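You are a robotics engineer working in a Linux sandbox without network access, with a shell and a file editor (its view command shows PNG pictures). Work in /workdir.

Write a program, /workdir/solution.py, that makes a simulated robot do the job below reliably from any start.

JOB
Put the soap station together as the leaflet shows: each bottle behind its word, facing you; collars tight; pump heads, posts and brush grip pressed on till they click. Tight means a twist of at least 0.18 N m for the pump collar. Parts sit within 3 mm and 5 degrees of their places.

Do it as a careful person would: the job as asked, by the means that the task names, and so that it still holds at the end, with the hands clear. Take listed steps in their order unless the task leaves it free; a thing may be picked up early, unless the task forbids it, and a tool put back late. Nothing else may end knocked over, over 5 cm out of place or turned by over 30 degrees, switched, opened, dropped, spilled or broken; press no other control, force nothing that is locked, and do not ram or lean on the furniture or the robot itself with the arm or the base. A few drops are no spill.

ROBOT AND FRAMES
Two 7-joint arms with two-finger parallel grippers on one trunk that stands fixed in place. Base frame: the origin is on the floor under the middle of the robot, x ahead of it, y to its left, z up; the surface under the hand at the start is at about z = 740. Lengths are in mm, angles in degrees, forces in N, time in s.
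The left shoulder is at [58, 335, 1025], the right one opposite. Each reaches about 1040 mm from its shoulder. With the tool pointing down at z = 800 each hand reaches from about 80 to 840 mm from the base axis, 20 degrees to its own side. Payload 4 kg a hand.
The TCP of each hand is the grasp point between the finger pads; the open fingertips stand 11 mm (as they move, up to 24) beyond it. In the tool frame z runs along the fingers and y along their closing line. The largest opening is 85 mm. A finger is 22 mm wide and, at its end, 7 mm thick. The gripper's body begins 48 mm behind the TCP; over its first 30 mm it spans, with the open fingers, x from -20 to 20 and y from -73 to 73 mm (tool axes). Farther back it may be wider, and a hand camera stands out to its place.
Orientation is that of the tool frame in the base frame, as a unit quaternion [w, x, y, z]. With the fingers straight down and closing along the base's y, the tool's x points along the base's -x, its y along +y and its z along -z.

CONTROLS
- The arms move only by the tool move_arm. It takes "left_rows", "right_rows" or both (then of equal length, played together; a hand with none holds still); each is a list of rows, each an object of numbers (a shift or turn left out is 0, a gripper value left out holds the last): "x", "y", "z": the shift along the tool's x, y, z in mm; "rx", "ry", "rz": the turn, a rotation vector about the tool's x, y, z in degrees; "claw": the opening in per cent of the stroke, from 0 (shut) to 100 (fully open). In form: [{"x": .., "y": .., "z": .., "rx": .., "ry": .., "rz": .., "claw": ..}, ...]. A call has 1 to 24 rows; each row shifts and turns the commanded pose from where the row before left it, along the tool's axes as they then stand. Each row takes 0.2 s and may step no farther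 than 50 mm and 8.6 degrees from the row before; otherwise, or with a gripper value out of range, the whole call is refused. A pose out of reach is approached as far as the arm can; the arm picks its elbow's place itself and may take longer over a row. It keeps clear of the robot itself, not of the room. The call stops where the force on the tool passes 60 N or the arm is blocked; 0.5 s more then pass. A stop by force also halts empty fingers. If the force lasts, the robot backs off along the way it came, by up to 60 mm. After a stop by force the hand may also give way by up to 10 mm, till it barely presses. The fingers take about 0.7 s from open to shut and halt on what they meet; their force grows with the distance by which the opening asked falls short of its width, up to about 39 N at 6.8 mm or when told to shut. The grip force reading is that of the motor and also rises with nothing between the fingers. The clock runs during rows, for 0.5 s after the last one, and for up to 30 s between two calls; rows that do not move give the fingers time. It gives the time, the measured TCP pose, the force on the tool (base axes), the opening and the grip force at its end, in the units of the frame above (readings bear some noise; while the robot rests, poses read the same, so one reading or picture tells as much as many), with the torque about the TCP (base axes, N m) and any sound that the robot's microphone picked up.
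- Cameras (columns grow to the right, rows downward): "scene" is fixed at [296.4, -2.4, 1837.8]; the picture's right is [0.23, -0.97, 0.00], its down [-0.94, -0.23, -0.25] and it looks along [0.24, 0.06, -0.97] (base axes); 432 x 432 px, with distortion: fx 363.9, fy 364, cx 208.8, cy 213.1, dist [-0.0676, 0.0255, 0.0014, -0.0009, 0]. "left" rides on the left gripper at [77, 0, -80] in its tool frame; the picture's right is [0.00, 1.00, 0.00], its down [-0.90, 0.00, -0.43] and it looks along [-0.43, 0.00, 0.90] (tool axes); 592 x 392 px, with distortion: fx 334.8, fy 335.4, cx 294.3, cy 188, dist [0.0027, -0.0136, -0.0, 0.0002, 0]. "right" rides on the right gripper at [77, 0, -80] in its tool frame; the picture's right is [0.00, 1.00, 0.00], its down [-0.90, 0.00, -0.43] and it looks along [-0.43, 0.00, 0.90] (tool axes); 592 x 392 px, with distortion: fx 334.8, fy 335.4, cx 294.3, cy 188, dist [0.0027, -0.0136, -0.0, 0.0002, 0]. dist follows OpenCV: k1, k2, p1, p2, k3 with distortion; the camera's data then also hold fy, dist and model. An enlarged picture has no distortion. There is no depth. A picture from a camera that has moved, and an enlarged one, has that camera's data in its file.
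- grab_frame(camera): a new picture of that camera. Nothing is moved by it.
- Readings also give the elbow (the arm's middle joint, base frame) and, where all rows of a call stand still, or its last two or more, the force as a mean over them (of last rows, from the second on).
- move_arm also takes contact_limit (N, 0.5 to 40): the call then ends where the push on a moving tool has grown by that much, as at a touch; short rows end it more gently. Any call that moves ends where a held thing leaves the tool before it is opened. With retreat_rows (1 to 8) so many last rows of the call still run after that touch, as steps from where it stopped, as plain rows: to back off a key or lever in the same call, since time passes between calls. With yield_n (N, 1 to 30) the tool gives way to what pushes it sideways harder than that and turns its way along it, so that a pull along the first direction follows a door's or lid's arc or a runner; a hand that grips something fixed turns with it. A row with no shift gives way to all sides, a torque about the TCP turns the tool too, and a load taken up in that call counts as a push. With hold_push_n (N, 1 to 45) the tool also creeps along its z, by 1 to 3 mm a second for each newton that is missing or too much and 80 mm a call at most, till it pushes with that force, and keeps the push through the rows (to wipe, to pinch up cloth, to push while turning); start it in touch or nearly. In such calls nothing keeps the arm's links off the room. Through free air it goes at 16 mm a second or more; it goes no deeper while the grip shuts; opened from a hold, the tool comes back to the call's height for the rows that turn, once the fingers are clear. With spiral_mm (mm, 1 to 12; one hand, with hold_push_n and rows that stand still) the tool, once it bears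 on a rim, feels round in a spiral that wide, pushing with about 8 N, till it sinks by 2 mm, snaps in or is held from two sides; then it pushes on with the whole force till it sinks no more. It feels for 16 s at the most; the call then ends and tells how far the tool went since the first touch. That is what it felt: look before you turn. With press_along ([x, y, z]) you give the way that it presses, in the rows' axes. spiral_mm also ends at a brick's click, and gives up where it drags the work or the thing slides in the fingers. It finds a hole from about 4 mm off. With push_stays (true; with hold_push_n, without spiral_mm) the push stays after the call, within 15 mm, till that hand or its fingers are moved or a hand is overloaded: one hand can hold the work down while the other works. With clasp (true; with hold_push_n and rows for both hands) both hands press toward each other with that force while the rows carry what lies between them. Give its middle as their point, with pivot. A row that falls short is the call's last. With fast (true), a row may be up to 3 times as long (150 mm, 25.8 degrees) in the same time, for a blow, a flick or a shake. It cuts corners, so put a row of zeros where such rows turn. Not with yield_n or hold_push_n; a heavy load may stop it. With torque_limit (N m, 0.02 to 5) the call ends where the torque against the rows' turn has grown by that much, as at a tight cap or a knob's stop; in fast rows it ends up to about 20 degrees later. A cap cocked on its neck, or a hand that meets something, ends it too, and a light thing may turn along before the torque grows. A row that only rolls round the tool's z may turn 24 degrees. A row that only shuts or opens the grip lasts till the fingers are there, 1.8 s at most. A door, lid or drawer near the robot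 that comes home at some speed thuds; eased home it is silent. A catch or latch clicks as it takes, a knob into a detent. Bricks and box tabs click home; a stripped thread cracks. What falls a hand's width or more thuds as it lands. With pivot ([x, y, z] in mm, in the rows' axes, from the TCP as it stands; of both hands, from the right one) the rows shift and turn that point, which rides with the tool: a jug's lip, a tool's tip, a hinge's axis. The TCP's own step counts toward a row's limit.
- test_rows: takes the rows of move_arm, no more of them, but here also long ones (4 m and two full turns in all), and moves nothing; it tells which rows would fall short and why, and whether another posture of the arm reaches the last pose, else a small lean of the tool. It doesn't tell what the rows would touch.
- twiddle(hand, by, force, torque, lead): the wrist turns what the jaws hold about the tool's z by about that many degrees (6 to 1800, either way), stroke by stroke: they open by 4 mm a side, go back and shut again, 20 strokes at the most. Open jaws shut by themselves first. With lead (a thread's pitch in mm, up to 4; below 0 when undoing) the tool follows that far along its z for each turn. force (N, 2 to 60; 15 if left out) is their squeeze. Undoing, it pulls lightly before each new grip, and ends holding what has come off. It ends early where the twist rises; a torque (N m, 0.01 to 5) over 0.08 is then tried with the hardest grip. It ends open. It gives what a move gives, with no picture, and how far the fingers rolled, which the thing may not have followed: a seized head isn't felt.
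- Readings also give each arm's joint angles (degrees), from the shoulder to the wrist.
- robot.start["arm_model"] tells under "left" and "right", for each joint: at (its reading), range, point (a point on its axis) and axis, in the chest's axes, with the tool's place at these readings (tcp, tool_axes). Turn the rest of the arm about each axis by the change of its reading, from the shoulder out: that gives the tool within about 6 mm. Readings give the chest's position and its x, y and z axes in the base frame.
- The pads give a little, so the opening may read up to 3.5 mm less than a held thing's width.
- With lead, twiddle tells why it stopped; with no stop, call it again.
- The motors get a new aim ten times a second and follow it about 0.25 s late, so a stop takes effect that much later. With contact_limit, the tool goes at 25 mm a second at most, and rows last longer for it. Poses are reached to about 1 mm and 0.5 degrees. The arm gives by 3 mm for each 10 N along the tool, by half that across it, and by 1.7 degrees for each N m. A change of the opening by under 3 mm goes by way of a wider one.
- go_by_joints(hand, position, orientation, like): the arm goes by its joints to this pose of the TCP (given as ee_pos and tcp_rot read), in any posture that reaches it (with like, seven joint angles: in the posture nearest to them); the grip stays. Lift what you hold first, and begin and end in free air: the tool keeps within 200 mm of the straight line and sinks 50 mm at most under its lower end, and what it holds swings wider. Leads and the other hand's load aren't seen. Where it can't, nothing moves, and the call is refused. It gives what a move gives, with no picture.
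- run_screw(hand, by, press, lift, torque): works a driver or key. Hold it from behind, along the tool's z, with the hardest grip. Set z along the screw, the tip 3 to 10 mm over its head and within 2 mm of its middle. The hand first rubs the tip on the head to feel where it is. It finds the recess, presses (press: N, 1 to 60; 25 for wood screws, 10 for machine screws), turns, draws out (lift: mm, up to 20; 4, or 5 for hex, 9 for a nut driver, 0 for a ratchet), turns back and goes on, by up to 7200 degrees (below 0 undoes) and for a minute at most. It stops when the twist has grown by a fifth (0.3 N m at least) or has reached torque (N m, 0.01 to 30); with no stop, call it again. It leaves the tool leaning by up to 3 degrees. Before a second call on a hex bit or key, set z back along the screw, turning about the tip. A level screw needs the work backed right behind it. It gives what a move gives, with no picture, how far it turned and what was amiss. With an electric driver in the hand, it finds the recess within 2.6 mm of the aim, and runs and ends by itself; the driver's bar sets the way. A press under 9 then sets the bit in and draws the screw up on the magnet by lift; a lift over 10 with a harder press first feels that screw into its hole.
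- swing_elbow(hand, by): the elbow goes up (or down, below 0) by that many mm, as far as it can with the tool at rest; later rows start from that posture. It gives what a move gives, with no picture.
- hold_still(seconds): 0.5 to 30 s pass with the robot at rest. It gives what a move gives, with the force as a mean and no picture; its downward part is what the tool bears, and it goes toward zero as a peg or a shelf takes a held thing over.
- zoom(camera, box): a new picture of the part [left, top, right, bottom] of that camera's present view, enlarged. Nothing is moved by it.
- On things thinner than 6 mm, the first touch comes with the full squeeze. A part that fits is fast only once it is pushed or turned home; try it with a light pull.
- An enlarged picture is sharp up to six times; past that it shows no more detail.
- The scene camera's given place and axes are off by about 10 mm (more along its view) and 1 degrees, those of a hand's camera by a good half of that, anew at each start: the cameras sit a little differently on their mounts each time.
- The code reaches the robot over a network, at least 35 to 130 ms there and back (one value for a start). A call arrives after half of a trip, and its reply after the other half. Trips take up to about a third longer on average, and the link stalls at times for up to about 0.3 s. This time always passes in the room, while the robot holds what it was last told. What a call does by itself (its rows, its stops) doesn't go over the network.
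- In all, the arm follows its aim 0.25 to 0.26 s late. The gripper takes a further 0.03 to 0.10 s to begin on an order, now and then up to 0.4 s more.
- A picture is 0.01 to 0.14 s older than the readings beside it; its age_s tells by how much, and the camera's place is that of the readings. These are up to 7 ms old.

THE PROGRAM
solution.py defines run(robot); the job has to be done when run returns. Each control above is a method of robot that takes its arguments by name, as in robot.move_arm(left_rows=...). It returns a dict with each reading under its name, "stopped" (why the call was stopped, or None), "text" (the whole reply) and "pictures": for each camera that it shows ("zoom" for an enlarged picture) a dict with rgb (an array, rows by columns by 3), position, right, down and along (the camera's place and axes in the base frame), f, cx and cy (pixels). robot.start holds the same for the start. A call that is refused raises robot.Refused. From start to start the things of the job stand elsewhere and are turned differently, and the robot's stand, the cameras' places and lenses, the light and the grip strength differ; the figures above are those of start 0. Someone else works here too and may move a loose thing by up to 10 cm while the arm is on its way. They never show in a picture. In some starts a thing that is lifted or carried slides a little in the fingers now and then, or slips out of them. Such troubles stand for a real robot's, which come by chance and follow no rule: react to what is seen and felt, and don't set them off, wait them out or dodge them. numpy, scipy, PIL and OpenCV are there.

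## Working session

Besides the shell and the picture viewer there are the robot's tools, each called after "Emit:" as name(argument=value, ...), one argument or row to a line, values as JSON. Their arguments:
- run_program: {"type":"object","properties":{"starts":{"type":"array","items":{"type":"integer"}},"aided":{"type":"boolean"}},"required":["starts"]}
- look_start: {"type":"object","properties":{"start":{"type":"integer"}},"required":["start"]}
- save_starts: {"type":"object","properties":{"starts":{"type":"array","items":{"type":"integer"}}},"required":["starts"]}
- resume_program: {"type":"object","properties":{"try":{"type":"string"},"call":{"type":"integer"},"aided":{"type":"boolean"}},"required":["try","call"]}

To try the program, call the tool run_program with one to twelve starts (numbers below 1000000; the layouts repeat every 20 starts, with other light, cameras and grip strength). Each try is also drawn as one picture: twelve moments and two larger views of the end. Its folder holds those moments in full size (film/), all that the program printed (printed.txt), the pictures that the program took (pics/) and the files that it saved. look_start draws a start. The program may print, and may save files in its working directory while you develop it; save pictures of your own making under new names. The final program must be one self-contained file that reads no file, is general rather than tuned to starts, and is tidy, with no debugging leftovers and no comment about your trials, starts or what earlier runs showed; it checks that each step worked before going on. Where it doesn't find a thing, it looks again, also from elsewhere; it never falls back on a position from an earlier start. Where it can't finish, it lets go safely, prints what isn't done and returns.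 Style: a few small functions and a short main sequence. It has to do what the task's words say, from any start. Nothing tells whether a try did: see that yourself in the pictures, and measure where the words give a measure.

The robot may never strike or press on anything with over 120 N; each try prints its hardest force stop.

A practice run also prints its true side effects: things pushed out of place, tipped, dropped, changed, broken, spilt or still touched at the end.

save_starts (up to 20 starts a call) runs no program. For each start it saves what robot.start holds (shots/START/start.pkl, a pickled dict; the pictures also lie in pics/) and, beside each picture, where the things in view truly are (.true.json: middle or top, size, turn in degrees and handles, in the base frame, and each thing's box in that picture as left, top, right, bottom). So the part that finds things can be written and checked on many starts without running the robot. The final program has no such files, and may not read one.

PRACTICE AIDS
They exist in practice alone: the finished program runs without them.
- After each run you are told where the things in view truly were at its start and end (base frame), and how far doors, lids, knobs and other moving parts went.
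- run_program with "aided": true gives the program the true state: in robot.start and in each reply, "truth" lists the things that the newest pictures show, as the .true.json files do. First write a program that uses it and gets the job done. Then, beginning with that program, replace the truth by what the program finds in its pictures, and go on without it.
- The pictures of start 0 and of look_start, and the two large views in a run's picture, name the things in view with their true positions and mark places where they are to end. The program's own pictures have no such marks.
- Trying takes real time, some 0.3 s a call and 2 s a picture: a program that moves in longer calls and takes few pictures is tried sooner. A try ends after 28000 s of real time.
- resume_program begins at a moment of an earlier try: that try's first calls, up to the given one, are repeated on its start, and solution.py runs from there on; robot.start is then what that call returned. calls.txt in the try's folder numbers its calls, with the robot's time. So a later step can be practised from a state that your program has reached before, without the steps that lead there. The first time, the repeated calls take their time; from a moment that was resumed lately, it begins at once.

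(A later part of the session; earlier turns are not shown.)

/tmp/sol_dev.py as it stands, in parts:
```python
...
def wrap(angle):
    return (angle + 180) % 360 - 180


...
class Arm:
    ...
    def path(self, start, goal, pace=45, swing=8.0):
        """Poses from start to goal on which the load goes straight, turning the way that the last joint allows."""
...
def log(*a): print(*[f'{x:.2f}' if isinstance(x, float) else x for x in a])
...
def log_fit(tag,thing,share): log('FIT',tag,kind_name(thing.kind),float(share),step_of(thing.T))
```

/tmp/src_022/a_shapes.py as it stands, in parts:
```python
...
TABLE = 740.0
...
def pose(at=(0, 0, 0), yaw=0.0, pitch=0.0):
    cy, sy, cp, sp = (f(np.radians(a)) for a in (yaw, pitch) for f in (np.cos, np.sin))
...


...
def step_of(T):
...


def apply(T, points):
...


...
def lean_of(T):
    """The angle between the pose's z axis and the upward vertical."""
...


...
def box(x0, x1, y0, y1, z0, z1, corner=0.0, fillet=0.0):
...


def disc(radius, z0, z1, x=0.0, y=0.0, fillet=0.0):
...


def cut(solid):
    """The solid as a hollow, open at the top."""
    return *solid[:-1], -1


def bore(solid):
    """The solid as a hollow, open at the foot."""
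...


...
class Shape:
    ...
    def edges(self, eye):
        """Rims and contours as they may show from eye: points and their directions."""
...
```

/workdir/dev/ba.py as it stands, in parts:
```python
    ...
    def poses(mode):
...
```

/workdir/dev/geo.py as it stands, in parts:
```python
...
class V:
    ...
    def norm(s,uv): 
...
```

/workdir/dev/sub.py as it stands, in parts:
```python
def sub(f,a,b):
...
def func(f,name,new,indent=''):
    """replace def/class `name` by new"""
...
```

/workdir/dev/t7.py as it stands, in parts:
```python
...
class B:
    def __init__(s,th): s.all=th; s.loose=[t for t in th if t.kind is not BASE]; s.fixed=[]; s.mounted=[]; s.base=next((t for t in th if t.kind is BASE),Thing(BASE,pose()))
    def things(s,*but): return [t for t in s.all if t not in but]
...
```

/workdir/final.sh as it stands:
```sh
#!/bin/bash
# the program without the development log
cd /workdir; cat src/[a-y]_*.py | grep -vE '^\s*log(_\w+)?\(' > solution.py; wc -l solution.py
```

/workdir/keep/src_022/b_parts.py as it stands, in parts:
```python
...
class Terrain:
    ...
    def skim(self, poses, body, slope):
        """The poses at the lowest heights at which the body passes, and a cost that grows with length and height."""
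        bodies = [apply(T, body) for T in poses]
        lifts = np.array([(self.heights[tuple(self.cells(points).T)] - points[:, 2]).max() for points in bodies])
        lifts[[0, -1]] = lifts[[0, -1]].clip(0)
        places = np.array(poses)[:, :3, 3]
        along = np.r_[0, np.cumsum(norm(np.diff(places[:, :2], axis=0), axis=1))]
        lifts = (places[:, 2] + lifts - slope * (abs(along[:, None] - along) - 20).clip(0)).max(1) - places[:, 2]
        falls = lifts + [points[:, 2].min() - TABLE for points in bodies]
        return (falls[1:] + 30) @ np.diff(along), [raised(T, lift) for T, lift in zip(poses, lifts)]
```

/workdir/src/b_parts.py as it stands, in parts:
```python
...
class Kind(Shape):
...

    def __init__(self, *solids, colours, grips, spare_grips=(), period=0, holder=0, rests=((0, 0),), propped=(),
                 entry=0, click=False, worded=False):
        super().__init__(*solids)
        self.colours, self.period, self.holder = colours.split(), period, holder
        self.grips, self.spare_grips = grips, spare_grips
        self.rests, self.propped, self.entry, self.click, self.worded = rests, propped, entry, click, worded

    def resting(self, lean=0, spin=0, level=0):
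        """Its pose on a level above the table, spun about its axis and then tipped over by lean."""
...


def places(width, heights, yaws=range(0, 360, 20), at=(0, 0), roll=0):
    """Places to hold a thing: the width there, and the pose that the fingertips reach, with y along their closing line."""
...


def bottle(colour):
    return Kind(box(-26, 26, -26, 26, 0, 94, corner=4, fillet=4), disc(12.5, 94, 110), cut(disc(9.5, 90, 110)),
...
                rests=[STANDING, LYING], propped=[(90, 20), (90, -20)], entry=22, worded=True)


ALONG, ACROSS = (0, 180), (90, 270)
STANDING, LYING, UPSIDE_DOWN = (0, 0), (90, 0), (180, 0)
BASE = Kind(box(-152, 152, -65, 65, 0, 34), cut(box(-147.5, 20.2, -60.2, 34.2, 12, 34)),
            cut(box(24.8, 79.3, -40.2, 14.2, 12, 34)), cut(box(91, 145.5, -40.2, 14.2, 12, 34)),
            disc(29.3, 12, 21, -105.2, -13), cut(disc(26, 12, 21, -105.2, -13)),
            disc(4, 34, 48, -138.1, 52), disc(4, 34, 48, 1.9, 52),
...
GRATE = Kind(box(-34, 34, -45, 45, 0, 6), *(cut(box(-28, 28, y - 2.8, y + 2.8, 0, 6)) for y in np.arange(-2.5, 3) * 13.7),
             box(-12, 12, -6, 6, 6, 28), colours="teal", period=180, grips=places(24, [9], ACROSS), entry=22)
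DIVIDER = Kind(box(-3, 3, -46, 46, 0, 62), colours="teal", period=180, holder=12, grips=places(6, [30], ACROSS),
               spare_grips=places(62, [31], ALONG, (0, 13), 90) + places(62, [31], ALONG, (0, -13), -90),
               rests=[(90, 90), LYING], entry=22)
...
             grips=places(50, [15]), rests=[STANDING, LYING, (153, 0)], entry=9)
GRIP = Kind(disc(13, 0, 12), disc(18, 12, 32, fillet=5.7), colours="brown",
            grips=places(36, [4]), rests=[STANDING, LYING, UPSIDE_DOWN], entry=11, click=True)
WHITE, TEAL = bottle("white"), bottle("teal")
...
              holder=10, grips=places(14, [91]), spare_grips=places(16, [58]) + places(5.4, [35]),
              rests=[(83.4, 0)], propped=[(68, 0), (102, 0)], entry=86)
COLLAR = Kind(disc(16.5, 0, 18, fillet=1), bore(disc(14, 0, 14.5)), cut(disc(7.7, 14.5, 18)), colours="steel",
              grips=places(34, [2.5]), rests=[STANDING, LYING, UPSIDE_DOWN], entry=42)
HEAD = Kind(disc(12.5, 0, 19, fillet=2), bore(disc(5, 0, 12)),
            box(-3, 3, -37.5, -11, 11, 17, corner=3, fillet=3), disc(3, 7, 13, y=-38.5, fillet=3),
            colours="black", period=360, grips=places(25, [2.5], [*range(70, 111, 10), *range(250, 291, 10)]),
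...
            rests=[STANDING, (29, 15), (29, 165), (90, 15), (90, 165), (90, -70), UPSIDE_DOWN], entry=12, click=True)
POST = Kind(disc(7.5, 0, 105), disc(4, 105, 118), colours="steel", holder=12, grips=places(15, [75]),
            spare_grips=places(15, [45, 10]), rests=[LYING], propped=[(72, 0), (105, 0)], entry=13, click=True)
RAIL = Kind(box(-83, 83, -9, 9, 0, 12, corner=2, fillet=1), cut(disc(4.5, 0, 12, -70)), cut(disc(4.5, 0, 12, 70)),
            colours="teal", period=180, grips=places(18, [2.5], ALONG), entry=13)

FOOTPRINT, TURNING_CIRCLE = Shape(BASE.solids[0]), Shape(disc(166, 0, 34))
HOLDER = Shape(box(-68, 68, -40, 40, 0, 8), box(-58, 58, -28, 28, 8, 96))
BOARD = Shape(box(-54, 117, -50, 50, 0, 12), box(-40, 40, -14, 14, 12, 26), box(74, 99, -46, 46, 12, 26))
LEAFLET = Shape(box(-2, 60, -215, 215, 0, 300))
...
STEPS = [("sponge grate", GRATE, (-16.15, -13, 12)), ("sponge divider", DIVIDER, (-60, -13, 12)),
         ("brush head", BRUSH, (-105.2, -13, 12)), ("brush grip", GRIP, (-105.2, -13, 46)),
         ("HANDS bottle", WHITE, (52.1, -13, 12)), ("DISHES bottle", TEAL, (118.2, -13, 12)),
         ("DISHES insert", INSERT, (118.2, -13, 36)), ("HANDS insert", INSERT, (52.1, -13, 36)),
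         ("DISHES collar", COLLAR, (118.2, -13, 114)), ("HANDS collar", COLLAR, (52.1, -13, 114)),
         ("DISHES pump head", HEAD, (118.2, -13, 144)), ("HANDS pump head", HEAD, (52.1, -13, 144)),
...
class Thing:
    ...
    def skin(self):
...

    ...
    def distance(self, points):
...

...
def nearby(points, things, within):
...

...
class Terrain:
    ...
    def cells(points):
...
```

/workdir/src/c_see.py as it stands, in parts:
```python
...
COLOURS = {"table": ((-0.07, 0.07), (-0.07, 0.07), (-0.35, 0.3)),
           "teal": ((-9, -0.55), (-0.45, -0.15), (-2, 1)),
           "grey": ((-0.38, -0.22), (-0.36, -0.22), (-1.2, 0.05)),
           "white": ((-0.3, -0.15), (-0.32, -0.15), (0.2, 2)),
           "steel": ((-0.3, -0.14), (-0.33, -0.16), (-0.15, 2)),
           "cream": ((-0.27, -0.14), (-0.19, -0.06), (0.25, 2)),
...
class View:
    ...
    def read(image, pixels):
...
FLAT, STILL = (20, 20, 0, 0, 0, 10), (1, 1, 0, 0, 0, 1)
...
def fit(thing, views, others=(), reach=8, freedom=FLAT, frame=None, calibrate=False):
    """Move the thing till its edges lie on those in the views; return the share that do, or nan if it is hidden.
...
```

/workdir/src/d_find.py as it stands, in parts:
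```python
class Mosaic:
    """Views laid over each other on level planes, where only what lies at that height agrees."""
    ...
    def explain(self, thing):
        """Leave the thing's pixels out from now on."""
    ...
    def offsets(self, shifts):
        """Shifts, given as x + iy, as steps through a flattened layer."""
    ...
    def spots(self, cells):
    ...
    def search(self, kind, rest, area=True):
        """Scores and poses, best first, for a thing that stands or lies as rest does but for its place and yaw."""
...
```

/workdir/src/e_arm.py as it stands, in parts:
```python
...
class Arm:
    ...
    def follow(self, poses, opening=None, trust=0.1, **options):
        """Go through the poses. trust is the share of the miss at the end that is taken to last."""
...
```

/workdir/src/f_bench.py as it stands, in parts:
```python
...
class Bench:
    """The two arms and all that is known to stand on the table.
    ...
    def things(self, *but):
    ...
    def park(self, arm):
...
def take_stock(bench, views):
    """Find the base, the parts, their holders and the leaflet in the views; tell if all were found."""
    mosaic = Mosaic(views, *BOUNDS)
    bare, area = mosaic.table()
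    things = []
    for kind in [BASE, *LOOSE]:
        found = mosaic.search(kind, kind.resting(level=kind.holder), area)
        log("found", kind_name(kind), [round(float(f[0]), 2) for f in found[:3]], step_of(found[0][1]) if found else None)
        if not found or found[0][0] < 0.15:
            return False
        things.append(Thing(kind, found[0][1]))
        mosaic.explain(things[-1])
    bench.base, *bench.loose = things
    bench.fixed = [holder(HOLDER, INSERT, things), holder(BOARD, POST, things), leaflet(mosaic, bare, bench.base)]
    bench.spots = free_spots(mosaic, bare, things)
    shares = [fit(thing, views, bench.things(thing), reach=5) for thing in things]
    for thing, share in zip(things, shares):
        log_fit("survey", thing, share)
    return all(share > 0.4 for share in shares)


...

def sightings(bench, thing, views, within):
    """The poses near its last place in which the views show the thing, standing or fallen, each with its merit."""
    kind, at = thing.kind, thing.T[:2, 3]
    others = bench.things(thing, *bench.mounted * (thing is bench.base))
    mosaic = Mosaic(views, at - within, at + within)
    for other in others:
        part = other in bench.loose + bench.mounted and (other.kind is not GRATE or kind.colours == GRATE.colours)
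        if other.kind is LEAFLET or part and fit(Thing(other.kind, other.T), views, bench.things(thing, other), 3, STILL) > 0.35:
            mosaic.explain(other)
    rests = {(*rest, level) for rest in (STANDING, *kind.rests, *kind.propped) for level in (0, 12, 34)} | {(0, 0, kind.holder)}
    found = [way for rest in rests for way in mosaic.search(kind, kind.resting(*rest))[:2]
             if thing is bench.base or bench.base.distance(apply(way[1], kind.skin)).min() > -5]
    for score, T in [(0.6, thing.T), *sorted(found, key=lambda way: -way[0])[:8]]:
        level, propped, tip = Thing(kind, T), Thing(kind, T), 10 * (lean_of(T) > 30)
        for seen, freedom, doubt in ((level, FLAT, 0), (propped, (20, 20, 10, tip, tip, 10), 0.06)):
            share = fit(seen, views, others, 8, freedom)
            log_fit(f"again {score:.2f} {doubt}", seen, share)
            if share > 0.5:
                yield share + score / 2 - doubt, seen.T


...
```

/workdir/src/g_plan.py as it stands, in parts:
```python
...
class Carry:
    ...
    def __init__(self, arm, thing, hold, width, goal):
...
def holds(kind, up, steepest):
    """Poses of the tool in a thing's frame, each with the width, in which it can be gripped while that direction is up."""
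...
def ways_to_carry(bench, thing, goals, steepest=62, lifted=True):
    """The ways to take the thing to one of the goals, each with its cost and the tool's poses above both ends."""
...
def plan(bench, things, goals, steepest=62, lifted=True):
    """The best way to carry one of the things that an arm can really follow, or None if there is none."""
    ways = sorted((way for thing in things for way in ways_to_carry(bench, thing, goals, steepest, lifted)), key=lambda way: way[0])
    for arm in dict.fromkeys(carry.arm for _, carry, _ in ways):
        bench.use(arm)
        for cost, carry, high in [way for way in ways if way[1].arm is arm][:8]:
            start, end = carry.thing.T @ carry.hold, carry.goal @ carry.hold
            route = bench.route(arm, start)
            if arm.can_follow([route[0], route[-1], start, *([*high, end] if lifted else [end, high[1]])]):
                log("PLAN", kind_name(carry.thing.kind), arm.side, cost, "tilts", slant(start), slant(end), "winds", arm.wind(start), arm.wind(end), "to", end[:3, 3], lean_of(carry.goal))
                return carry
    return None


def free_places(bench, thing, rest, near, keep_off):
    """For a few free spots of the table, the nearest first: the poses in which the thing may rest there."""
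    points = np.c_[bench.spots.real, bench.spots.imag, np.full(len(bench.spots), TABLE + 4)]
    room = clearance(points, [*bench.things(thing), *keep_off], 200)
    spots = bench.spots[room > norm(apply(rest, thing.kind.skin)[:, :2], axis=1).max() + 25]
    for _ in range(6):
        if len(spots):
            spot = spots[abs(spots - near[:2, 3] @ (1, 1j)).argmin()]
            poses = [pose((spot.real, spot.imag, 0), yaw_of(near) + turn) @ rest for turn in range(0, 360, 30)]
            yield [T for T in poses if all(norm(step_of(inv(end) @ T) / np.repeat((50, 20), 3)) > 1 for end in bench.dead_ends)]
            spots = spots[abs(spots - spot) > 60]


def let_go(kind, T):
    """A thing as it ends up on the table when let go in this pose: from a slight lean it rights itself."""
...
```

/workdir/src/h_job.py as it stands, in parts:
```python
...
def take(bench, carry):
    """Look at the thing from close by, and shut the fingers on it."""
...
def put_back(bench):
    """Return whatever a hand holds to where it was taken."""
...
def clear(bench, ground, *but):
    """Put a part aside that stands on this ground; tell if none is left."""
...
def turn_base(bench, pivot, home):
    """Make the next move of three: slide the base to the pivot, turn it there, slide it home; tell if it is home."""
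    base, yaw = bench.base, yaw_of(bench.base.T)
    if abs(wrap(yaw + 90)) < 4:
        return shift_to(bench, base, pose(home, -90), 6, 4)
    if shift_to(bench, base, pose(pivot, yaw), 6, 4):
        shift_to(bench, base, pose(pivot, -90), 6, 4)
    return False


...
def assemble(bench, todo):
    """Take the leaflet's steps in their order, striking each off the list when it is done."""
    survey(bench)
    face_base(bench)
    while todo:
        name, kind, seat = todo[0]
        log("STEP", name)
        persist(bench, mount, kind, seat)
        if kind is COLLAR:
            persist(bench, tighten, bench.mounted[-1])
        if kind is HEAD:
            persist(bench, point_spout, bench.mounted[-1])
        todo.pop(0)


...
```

```bash
cd /workdir && python - <<'E'
import sys; sys.path.insert(0,'dev')
from sub import *
sub('h_job.py','if abs(wrap(yaw + 90)) < 4:','if abs(wrap(yaw + 90)) < 10:')
sub('f_bench.py','''    for thing, share in zip(things, shares):
        log_fit("survey", thing, share)
''','''    log(*[log_fit("survey", thing, share) or "" for thing, share in zip(things, shares)])
''')
E
./final.sh; python dev/lint.py; grep -nE '.{121,}' src/[a-y]*.py | grep -vE ':\s*log' | cut -c5-
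```

```text
1439 solution.py
unused plan {'cost'}
unused assemble {'name'}
a_shapes.py:181:             (19, 18 + half / 4, 42 + half * 0.75, tip - 70, tip - 58), (19, 18 + half / 4, 53 + half / 2, -75, tip - 70)]
b_parts.py:6:    """A shape with its colours from the top down, the turn after which it looks the same, and how it is held and seated.
b_parts.py:8:    grips: places to hold it; spare_grips: more of them for when it has fallen; holder: height of its foot in its holder;
b_parts.py:28:    """Places to hold a thing: the width there, and the pose that the fingertips reach, with y along their closing line."""
b_parts.py:34:                colours=colour, period=90, grips=places(52, [66], ALONG + ACROSS), spare_grips=places(52, [35, 5], ALONG + ACROSS),
b_parts.py:45:GRATE = Kind(box(-34, 34, -45, 45, 0, 6), *(cut(box(-28, 28, y - 2.8, y + 2.8, 0, 6)) for y in np.arange(-2.5, 3) * 13.7),
b_parts.py:50:BRUSH = Kind(disc(24.5, 0, 18, fillet=1), disc(25, 18, 34, fillet=2), disc(5, 34, 43.5, fillet=1), colours="brown cream",
b_parts.py:55:INSERT = Kind(disc(2.7, 0, 62), disc(8, 62, 86), disc(12.5, 86, 88), disc(7, 88, 102), disc(4.5, 102, 120), colours="steel",
b_parts.py:119:    return np.min([np.full(len(points), most), *(thing.distance(points) for thing in nearby(points, things, most))], axis=0)
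b_parts.py:138:        """A cost that grows with length, height and crowding, and the poses at the lowest heights at which the body passes."""
b_parts.py:144:        risks = 30 + lifts + [points[:, 2].min() - TABLE for points in bodies] + 120 * self.crowding[tuple(self.cells(centres).T)]
c_see.py:27:        self.K = np.array([[picture["f"], 0, picture["cx"]], [0, picture.get("fy", picture["f"]), picture["cy"]], [0, 0, 1]])
c_see.py:29:        maps = cv2.initUndistortRectifyMap(self.K, np.array(picture.get("dist", [0.0] * 5)), None, self.K, size, cv2.CV_32FC1)
c_see.py:36:        self.tones = [tone - np.median(tone[wooden] if wooden.any() else tone) for tone in (red - green, green - blue, green)]
c_see.py:86:        strip = sum(self.read(self.image, track + side * normal[:, None, ::-1] * (1, -1)) for side in (-1.5, 0, 1.5)) / 3
c_see.py:89:        merit = (peak > np.maximum(before, after)) * (peak > 0.025) * np.sqrt(peak) * np.exp(-(offsets[2:-2] / reach) ** 2)
c_see.py:155:        matches = [(view, *view.snap(thing.T, points, directions, width)) for view, points, directions in edges if len(points)]
d_find.py:20:        stacks = [np.dstack([np.ones_like(mask), np.max([view.colour(name) for name in colours], axis=0), edges.real, edges.imag]) * mask[..., None]
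d_find.py:24:            total = sum(cv2.warpPerspective(stack, view.K @ inv(view.T)[:3] @ plane, self.size, flags=cv2.INTER_LINEAR | cv2.WARP_INVERSE_MAP)
d_find.py:51:                edged += (np.complex64(normal.conj() ** 2) @ edges.take(self.offsets(rim)[:, None] + cells, mode="clip")).real
d_find.py:68:    """Up to some 80 points of the outlines seen from above and their inward normals, both as x + iy, and their heights."""
d_find.py:75:    normals *= np.sign(thing.distance(points - normals - (0, 0, 1)) - thing.distance(points + normals - (0, 0, 1)))[:, None]
e_arm.py:35:    return [dict(zip(("x", "y", "z", "rx", "ry", "rz"), step_of(inv(a) @ b).tolist())) for a, b in zip(poses, poses[1:])]
e_arm.py:41:    T is the measured pose of the TCP and aim the commanded one. load is the thing in the fingers, width its width there,
e_arm.py:115:        return self.follow(self.path(self.aim, goal, pace, min(8, pace / 4)), opening, 0.5 if pace <= 15 else 0.1, **options)
f_bench.py:31:        return max([TABLE + 130] + [thing.skin[:, 2].max() for thing in self.things(*but) if thing.kind is not LEAFLET]) + 18
f_bench.py:61:        return self.spots.real.min() < T[0, 3] < self.spots.real.max() and self.spots.imag.min() < T[1, 3] < self.spots.imag.max()
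f_bench.py:154:        before, behind = (bare.take(mosaic.offsets((line + side) * turn)[:, None] + cells, mode="clip") for side in (-3, 3))
f_bench.py:222:        if other.kind is LEAFLET or part and fit(Thing(other.kind, other.T), views, bench.things(thing, other), 3, STILL) > 0.35:
f_bench.py:224:    rests = {(*rest, level) for rest in (STANDING, *kind.rests, *kind.propped) for level in (0, 12, 34)} | {(0, 0, kind.holder)}
g_plan.py:9:    """A way to move a thing: the arm, the tool's pose in the thing's frame, the width there, and the thing's last pose."""
g_plan.py:39:    """Poses of the tool in a thing's frame, each with the width, in which it can be gripped while that direction is up."""
g_plan.py:70:    for (hold, width), arm in itertools.product(holds(thing.kind, tuple(thing.T[2, :3].round(3)), steepest), bench.arms):
g_plan.py:86:    ways = sorted((way for thing in things for way in ways_to_carry(bench, thing, goals, steepest, lifted)), key=lambda way: way[0])
g_plan.py:107:            yield [T for T in poses if all(norm(step_of(inv(end) @ T) / np.repeat((50, 20), 3)) > 1 for end in bench.dead_ends)]
g_plan.py:126:            goals = [goal for goal in goals if not onward or any(ways_to_carry(bench, let_go(thing.kind, goal), onward))]
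g_plan.py:137:    skins = [(thing.skin, 100 if thing in bench.fixed or thing.kind.holder else 1) for thing in bench.things(bench.base)]
```

```bash
cd /workdir && python - <<'E'
import sys; sys.path.insert(0,'dev')
from sub import *
sub('a_shapes.py','''(19, 18 + half / 4, 42 + half * 0.75, tip - 70, tip - 58), (19,''','''(19, 18 + half / 4, 42 + half * 0.75, tip - 70, tip - 58),
             (19,''')
s=open('src/b_parts.py').read(); i=s.index('    """A shape with its colours'); j=s.index('    def __init__(self, *solids')
s=s[:i]+'''    """A shape with all that is known about it.

    colours      its colours from the top down
    grips        places to hold it; spare_grips are more of them, for when it has fallen
    period       the turn after which it looks the same, or 0 if it is round
    holder       the height of its foot in its holder
    rests        the ways (lean, spin) to put it on the table, the best first; propped are other ways it may lie
    entry        how far above its seat it first meets its place
    click        it has to be pressed till it clicks
    worded       one face bears a word
    """

'''+s[j:]
i=s.index('def bottle('); j=s.index('FOOTPRINT, TURNING')
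s=s[:i]+'''def bottle(colour):
    return Kind(box(-26, 26, -26, 26, 0, 94, corner=4, fillet=4), disc(12.5, 94, 110), cut(disc(9.5, 90, 110)),
                colours=colour, period=90, entry=22, worded=True,
                grips=places(52, [66], ALONG + ACROSS), spare_grips=places(52, [35, 5], ALONG + ACROSS),
                rests=[STANDING, LYING], propped=[(90, 20), (90, -20)])


ALONG, ACROSS = (0, 180), (90, 270)
STANDING, LYING, UPSIDE_DOWN = (0, 0), (90, 0), (180, 0)

BASE = Kind(box(-152, 152, -65, 65, 0, 34), cut(box(-147.5, 20.2, -60.2, 34.2, 12, 34)),
            cut(box(24.8, 79.3, -40.2, 14.2, 12, 34)), cut(box(91, 145.5, -40.2, 14.2, 12, 34)),
            disc(29.3, 12, 21, -105.2, -13), cut(disc(26, 12, 21, -105.2, -13)),
            disc(4, 34, 48, -138.1, 52), disc(4, 34, 48, 1.9, 52),
            colours="grey", period=360, grips=places(5, [14], ACROSS, (22.5, -4)))
GRATE = Kind(box(-34, 34, -45, 45, 0, 6),
             *(cut(box(-28, 28, y - 2.8, y + 2.8, 0, 6)) for y in np.arange(-2.5, 3) * 13.7),
             box(-12, 12, -6, 6, 6, 28),
             colours="teal", period=180, entry=22, grips=places(24, [9], ACROSS))
DIVIDER = Kind(box(-3, 3, -46, 46, 0, 62),
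               colours="teal", period=180, holder=12, entry=22, grips=places(6, [30], ACROSS),
               spare_grips=places(62, [31], ALONG, (0, 13), 90) + places(62, [31], ALONG, (0, -13), -90),
               rests=[(90, 90), LYING])
BRUSH = Kind(disc(24.5, 0, 18, fillet=1), disc(25, 18, 34, fillet=2), disc(5, 34, 43.5, fillet=1),
             colours="brown cream", entry=9, grips=places(50, [15]), rests=[STANDING, LYING, (153, 0)])
GRIP = Kind(disc(13, 0, 12), disc(18, 12, 32, fillet=5.7),
            colours="brown", entry=11, click=True, grips=places(36, [4]), rests=[STANDING, LYING, UPSIDE_DOWN])
WHITE, TEAL = bottle("white"), bottle("teal")
INSERT = Kind(disc(2.7, 0, 62), disc(8, 62, 86), disc(12.5, 86, 88), disc(7, 88, 102), disc(4.5, 102, 120),
              colours="steel", holder=10, entry=86, grips=places(14, [91]),
              spare_grips=places(16, [58]) + places(5.4, [35]), rests=[(83.4, 0)], propped=[(68, 0), (102, 0)])
COLLAR = Kind(disc(16.5, 0, 18, fillet=1), bore(disc(14, 0, 14.5)), cut(disc(7.7, 14.5, 18)),
              colours="steel", entry=42, grips=places(34, [2.5]), rests=[STANDING, LYING, UPSIDE_DOWN])
HEAD = Kind(disc(12.5, 0, 19, fillet=2), bore(disc(5, 0, 12)),
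            box(-3, 3, -37.5, -11, 11, 17, corner=3, fillet=3), disc(3, 7, 13, y=-38.5, fillet=3),
            colours="black", period=360, entry=12, click=True,
            grips=places(25, [2.5], [*range(70, 111, 10), *range(250, 291, 10)]),
            spare_grips=places(53, [2.5], (15, 165, 195, 345), (0, -14.5)) + places(19, [9.5], ALONG, (0, 13), 90),
            rests=[STANDING, (29, 15), (29, 165), (90, 15), (90, 165), (90, -70), UPSIDE_DOWN])
POST = Kind(disc(7.5, 0, 105), disc(4, 105, 118),
            colours="steel", holder=12, entry=13, click=True, grips=places(15, [75]),
            spare_grips=places(15, [45, 10]), rests=[LYING], propped=[(72, 0), (105, 0)])
RAIL = Kind(box(-83, 83, -9, 9, 0, 12, corner=2, fillet=1), cut(disc(4.5, 0, 12, -70)), cut(disc(4.5, 0, 12, 70)),
            colours="teal", period=180, entry=13, grips=places(18, [2.5], ALONG))

'''+s[j:]
open('src/b_parts.py','w').write(s)
sub('b_parts.py','Places to hold a thing: the width there, and the pose that the fingertips reach, with y along their closing line.','Places to hold a thing: the width there, and the pose that the fingertips reach, closing along its y.')
sub('b_parts.py','''    return np.min([np.full(len(points), most), *(thing.distance(points) for thing in nearby(points, things, most))], axis=0)
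''','''    distances = [thing.distance(points) for thing in nearby(points, things, most)]
    return np.min([np.full(len(points), most), *distances], axis=0)
''')
sub('b_parts.py','A cost that grows with length, height and crowding, and the poses at the lowest heights at which the body passes.','A cost that grows with length, height and crowding, and the poses as low as the body safely passes.')
sub('b_parts.py','''        risks = 30 + lifts + [points[:, 2].min() - TABLE for points in bodies] + 120 * self.crowding[tuple(self.cells(centres).T)]
''','''        falls = lifts + [points[:, 2].min() - TABLE for points in bodies]
        risks = 30 + falls + 120 * self.crowding[tuple(self.cells(centres).T)]
''')
sub('c_see.py','''        self.K = np.array([[picture["f"], 0, picture["cx"]], [0, picture.get("fy", picture["f"]), picture["cy"]], [0, 0, 1]])
        size = picture["rgb"].shape[1::-1]
        maps = cv2.initUndistortRectifyMap(self.K, np.array(picture.get("dist", [0.0] * 5)), None, self.K, size, cv2.CV_32FC1)
''','''        fx, fy, distortion = picture["f"], picture.get("fy", picture["f"]), np.array(picture.get("dist", [0.0] * 5))
        self.K = np.array([[fx, 0, picture["cx"]], [0, fy, picture["cy"]], [0, 0, 1]])
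        maps = cv2.initUndistortRectifyMap(self.K, distortion, None, self.K, picture["rgb"].shape[1::-1], cv2.CV_32FC1)
''')
sub('c_see.py','''        self.tones = [tone - np.median(tone[wooden] if wooden.any() else tone) for tone in (red - green, green - blue, green)]
''','''        self.tones = [tone - np.median(tone[wooden] if wooden.any() else tone)
                      for tone in (red - green, green - blue, green)]
''')
sub('c_see.py','''        strip = sum(self.read(self.image, track + side * normal[:, None, ::-1] * (1, -1)) for side in (-1.5, 0, 1.5)) / 3
''','''        tangent = normal[:, None, ::-1] * (1, -1)
        strip = sum(self.read(self.image, track + side * tangent) for side in (-1.5, 0, 1.5)) / 3
''')
sub('c_see.py','''        merit = (peak > np.maximum(before, after)) * (peak > 0.025) * np.sqrt(peak) * np.exp(-(offsets[2:-2] / reach) ** 2)
''','''        is_edge = (peak > np.maximum(before, after)) & (peak > 0.025)
        merit = is_edge * np.sqrt(peak) * np.exp(-(offsets[2:-2] / reach) ** 2)
''')
sub('c_see.py','''width)) for view, points, directions in edges if len(points)]''','''width))
                   for view, points, directions in edges if len(points)]''')
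func('c_see.py','colour','''
    def colour(self, *names):
        """How well each pixel matches one of the colours, from 0 to 1."""
        outside = [[np.maximum(low - tone, tone - high) / margin
                    for tone, (low, high), margin in zip(self.tones, COLOURS[name], (0.08, 0.08, 0.2))]
                   for name in names]
        return (1 - np.max(outside, axis=1).min(0)).clip(0, 1)
''','    ')
sub('d_find.py','''np.max([view.colour(name) for name in colours], axis=0), edges.real''','''view.colour(*colours), edges.real''')
sub('d_find.py','''self.size, flags=cv2.INTER_LINEAR''','''self.size,
                                            flags=cv2.INTER_LINEAR''')
sub('d_find.py','''                edged += (np.complex64(normal.conj() ** 2) @ edges.take(self.offsets(rim)[:, None] + cells, mode="clip")).real
''','''                on_rim = edges.take(self.offsets(rim)[:, None] + cells, mode="clip")
                edged += (np.complex64(normal.conj() ** 2) @ on_rim).real
''')
sub('d_find.py','Up to some 80 points of the outlines seen from above and their inward normals, both as x + iy, and their heights.','Up to 80 points of the outlines seen from above and their inward normals, as x + iy, and their heights.')
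sub('d_find.py','''    normals *= np.sign(thing.distance(points - normals - (0, 0, 1)) - thing.distance(points + normals - (0, 0, 1)))[:, None]
''','''    under = points - (0, 0, 1)
    normals *= np.sign(thing.distance(under - normals) - thing.distance(under + normals))[:, None]
''')
sub('e_arm.py','''    return [dict(zip(("x", "y", "z", "rx", "ry", "rz"), step_of(inv(a) @ b).tolist())) for a, b in zip(poses, poses[1:])]
''','''    steps = [step_of(inv(start) @ end).tolist() for start, end in zip(poses, poses[1:])]
    return [dict(zip(("x", "y", "z", "rx", "ry", "rz"), step)) for step in steps]
''')
sub('e_arm.py','''    T is the measured pose of the TCP and aim the commanded one. load is the thing in the fingers, width its width there,
    held its pose in the tool frame, sight a view that shows it held so, and origin the pose in which it was taken.
''','''    T is the measured pose of the TCP and aim the commanded one. load is the thing in the fingers, width its width
    there, held its pose in the tool frame, sight a view that shows it held so, and origin the pose it was taken in.
''')
sub('e_arm.py','''        return self.follow(self.path(self.aim, goal, pace, min(8, pace / 4)), opening, 0.5 if pace <= 15 else 0.1, **options)
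''','''        poses = self.path(self.aim, goal, pace, min(8, pace / 4))
        return self.follow(poses, opening, 0.5 if pace <= 15 else 0.1, **options)
''')
sub('f_bench.py','''        return max([TABLE + 130] + [thing.skin[:, 2].max() for thing in self.things(*but) if thing.kind is not LEAFLET]) + 18
''','''        tops = [thing.skin[:, 2].max() for thing in self.things(*but) if thing.kind is not LEAFLET]
        return max([TABLE + 130, *tops]) + 18
''')
sub('f_bench.py','''        return self.spots.real.min() < T[0, 3] < self.spots.real.max() and self.spots.imag.min() < T[1, 3] < self.spots.imag.max()
''','''        return all(span.min() < at < span.max() for span, at in zip((self.spots.real, self.spots.imag), T[:2, 3]))
''')
sub('f_bench.py','''mode="clip") for side in (-3, 3))''','''mode="clip")
                          for side in (-3, 3))''')
func('f_bench.py','sightings','''
def unexplained(bench, thing, views, within):
    """A mosaic round the thing's last place, without the leaflet and the other parts that still show in theirs."""
    mosaic = Mosaic(views, thing.T[:2, 3] - within, thing.T[:2, 3] + within)
    parts = [part for part in bench.loose + bench.mounted * (thing is not bench.base) if part is not thing]
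    for part in parts:
        in_place = fit(Thing(part.kind, part.T), views, bench.things(thing, part), 3, STILL) > 0.35
        may_bear_it = part.kind is GRATE and thing.kind.colours != GRATE.colours
        if in_place and not may_bear_it:
            mosaic.explain(part)
    mosaic.explain(next(other for other in bench.fixed if other.kind is LEAFLET))
    return mosaic


def sightings(bench, thing, views, within):
    """The poses near its last place in which the views show the thing, standing or fallen, each with its merit."""
    kind, others = thing.kind, bench.things(thing, *bench.mounted * (thing is bench.base))
    mosaic = unexplained(bench, thing, views, within)
    rests = {(*rest, level) for rest in (STANDING, *kind.rests, *kind.propped) for level in (0, 12, 34)}
    found = [way for rest in rests | {(*STANDING, kind.holder)} for way in mosaic.search(kind, kind.resting(*rest))[:2]
             if thing is bench.base or bench.base.distance(apply(way[1], kind.skin)).min() > -5]
    for score, T in [(0.6, thing.T), *sorted(found, key=lambda way: -way[0])[:8]]:
        level, propped, tip = Thing(kind, T), Thing(kind, T), 10 * (lean_of(T) > 30)
        for seen, freedom, doubt in ((level, FLAT, 0), (propped, (20, 20, 10, tip, tip, 10), 0.06)):
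            share = fit(seen, views, others, 8, freedom)
            log_fit(f"again {score:.2f} {doubt}", seen, share)
            if share > 0.5:
                yield share + score / 2 - doubt, seen.T
''')
sub('g_plan.py',"A way to move a thing: the arm, the tool's pose in the thing's frame, the width there, and the thing's last pose.","A way to move a thing to a goal: the arm, the tool's pose in the thing's frame, and the width there.")
sub('g_plan.py',"Poses of the tool in a thing's frame, each with the width, in which it can be gripped while that direction is up.","The tool's poses in a thing's frame, each with the width, that grip it while that direction of it is up.")
sub('g_plan.py','''    for (hold, width), arm in itertools.product(holds(thing.kind, tuple(thing.T[2, :3].round(3)), steepest), bench.arms):
''','''    up = tuple(thing.T[2, :3].round(3))
    for (hold, width), arm in itertools.product(holds(thing.kind, up, steepest), bench.arms):
''')
sub('g_plan.py','''    ways = sorted((way for thing in things for way in ways_to_carry(bench, thing, goals, steepest, lifted)), key=lambda way: way[0])
''','''    ways = [way for thing in things for way in ways_to_carry(bench, thing, goals, steepest, lifted)]
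    ways.sort(key=lambda way: way[0])
''')
sub('g_plan.py','for cost, carry, high in [way','for _, carry, high in [way')
sub('g_plan.py','arm.side, cost, "tilts"','arm.side, _, "tilts"')
sub('g_plan.py','''            yield [T for T in poses if all(norm(step_of(inv(end) @ T) / np.repeat((50, 20), 3)) > 1 for end in bench.dead_ends)]
''','''            yield [T for T in poses if not any(much_the_same(T, end) for end in bench.dead_ends)]
''')
sub('g_plan.py','''def free_places(''','''def much_the_same(T, other):
    return norm(step_of(inv(other) @ T) / np.repeat((50, 20), 3)) < 1


def free_places(''')
sub('g_plan.py','''            goals = [goal for goal in goals if not onward or any(ways_to_carry(bench, let_go(thing.kind, goal), onward))]
''','''            goals = [T for T in goals if not onward or any(ways_to_carry(bench, let_go(thing.kind, T), onward))]
''')
sub('g_plan.py','''thing.kind.holder else 1) for thing in bench.things(bench.base)]''','''thing.kind.holder else 1)
             for thing in bench.things(bench.base)]''')
sub('h_job.py','''        name, kind, seat = todo[0]
        log("STEP", name)
''','''        _, kind, seat = todo[0]
        log("STEP", _)
''')
func('h_job.py','run','''
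def withdraw(bench):
    """Put down whatever is held and bring both hands clear."""
    try:
        put_back(bench)
        for arm in bench.arms:
            bench.park(arm)
    except Exception as trouble:
        print(f"Not done: bringing the hands clear ({trouble}).")


def run(robot):
    bench, todo = Bench(robot), list(STEPS)
    try:
        assemble(bench, todo)
    except Exception as trouble:
        log(__import__("traceback").format_exc())
        print(f"Not done: {', '.join(name for name, _, _ in todo)} ({trouble}).")
    withdraw(bench)
''')
E
./final.sh; python dev/lint.py; grep -nE '.{121,}' solution.py | cut -c1-150; sed -i 's/s.fixed=\[\]/s.fixed=[Thing(LEAFLET,pose((1200,0,740)))]/' dev/t7.py; python dev/t7.py 026_start200:215:232:BRUSH 023_start140:481:524:INSERT 023_start141:1903:1925:HEAD 023_start141:966:990:HEAD 2>&1 | cut -c1-200; python dev/t5.py 4 | cut -c1-200
```

```text
1486 solution.py
200 BRUSH true [413.0, -32.0, 765.0] 89 14s | 0.80 [ 1. -1. -0.] 90 | 0.52 [5. 6. 2.] 88
140 INSERT true [572.0, 51.0, 775.0] 99 20s | 0.98 [-1.  1.  1.] 100 | 0.78 [-1. -0. -5.] 102 | 0.72 [0. 2. 9.] 83
141 HEAD true [470.0, -51.0, 749.0] 89 16s | 0.96 [-1.  1.  0.] 90 | 0.73 [30. 71.  7.] 89 | 0.67 [11. -4.  0.] 90
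141 HEAD true [415.0, 238.0, 749.0] 180 9s | 1.08 [ 1. -0.  0.] 180 | 0.95 [ 1. -0.  0.] 0 | 0.75 [-2. -1.  0.] 90
4 39s pivot[  0. -40.] BASE:r0,0/0.2 BASE:r0,0/0.8 | DIVI:r30,30/1.5 WHIT:l15,15/0.5 TEAL:r0,0/0.3 INSE:l15,15/1.3
```

```bash
cd /workdir && cat final.sh build.sh && wc -l solution.py src/*
```

```text
#!/bin/bash
# the program without the development log
cd /workdir; cat src/[a-y]_*.py | grep -vE '^\s*log(_\w+)?\(' > solution.py; wc -l solution.py
#!/bin/bash
cd /workdir; cat src/[a-z]_*.py > solution.py; python -m pyflakes solution.py 2>/dev/null; python -c "import ast;ast.parse(open('solution.py').read())"; wc -l solution.py
  1486 solution.py
   190 src/a_shapes.py
   158 src/b_parts.py
   166 src/c_see.py
   101 src/d_find.py
   161 src/e_arm.py
   259 src/f_bench.py
   156 src/g_plan.py
   320 src/h_job.py
    33 src/z_dev.py
  3030 total
```

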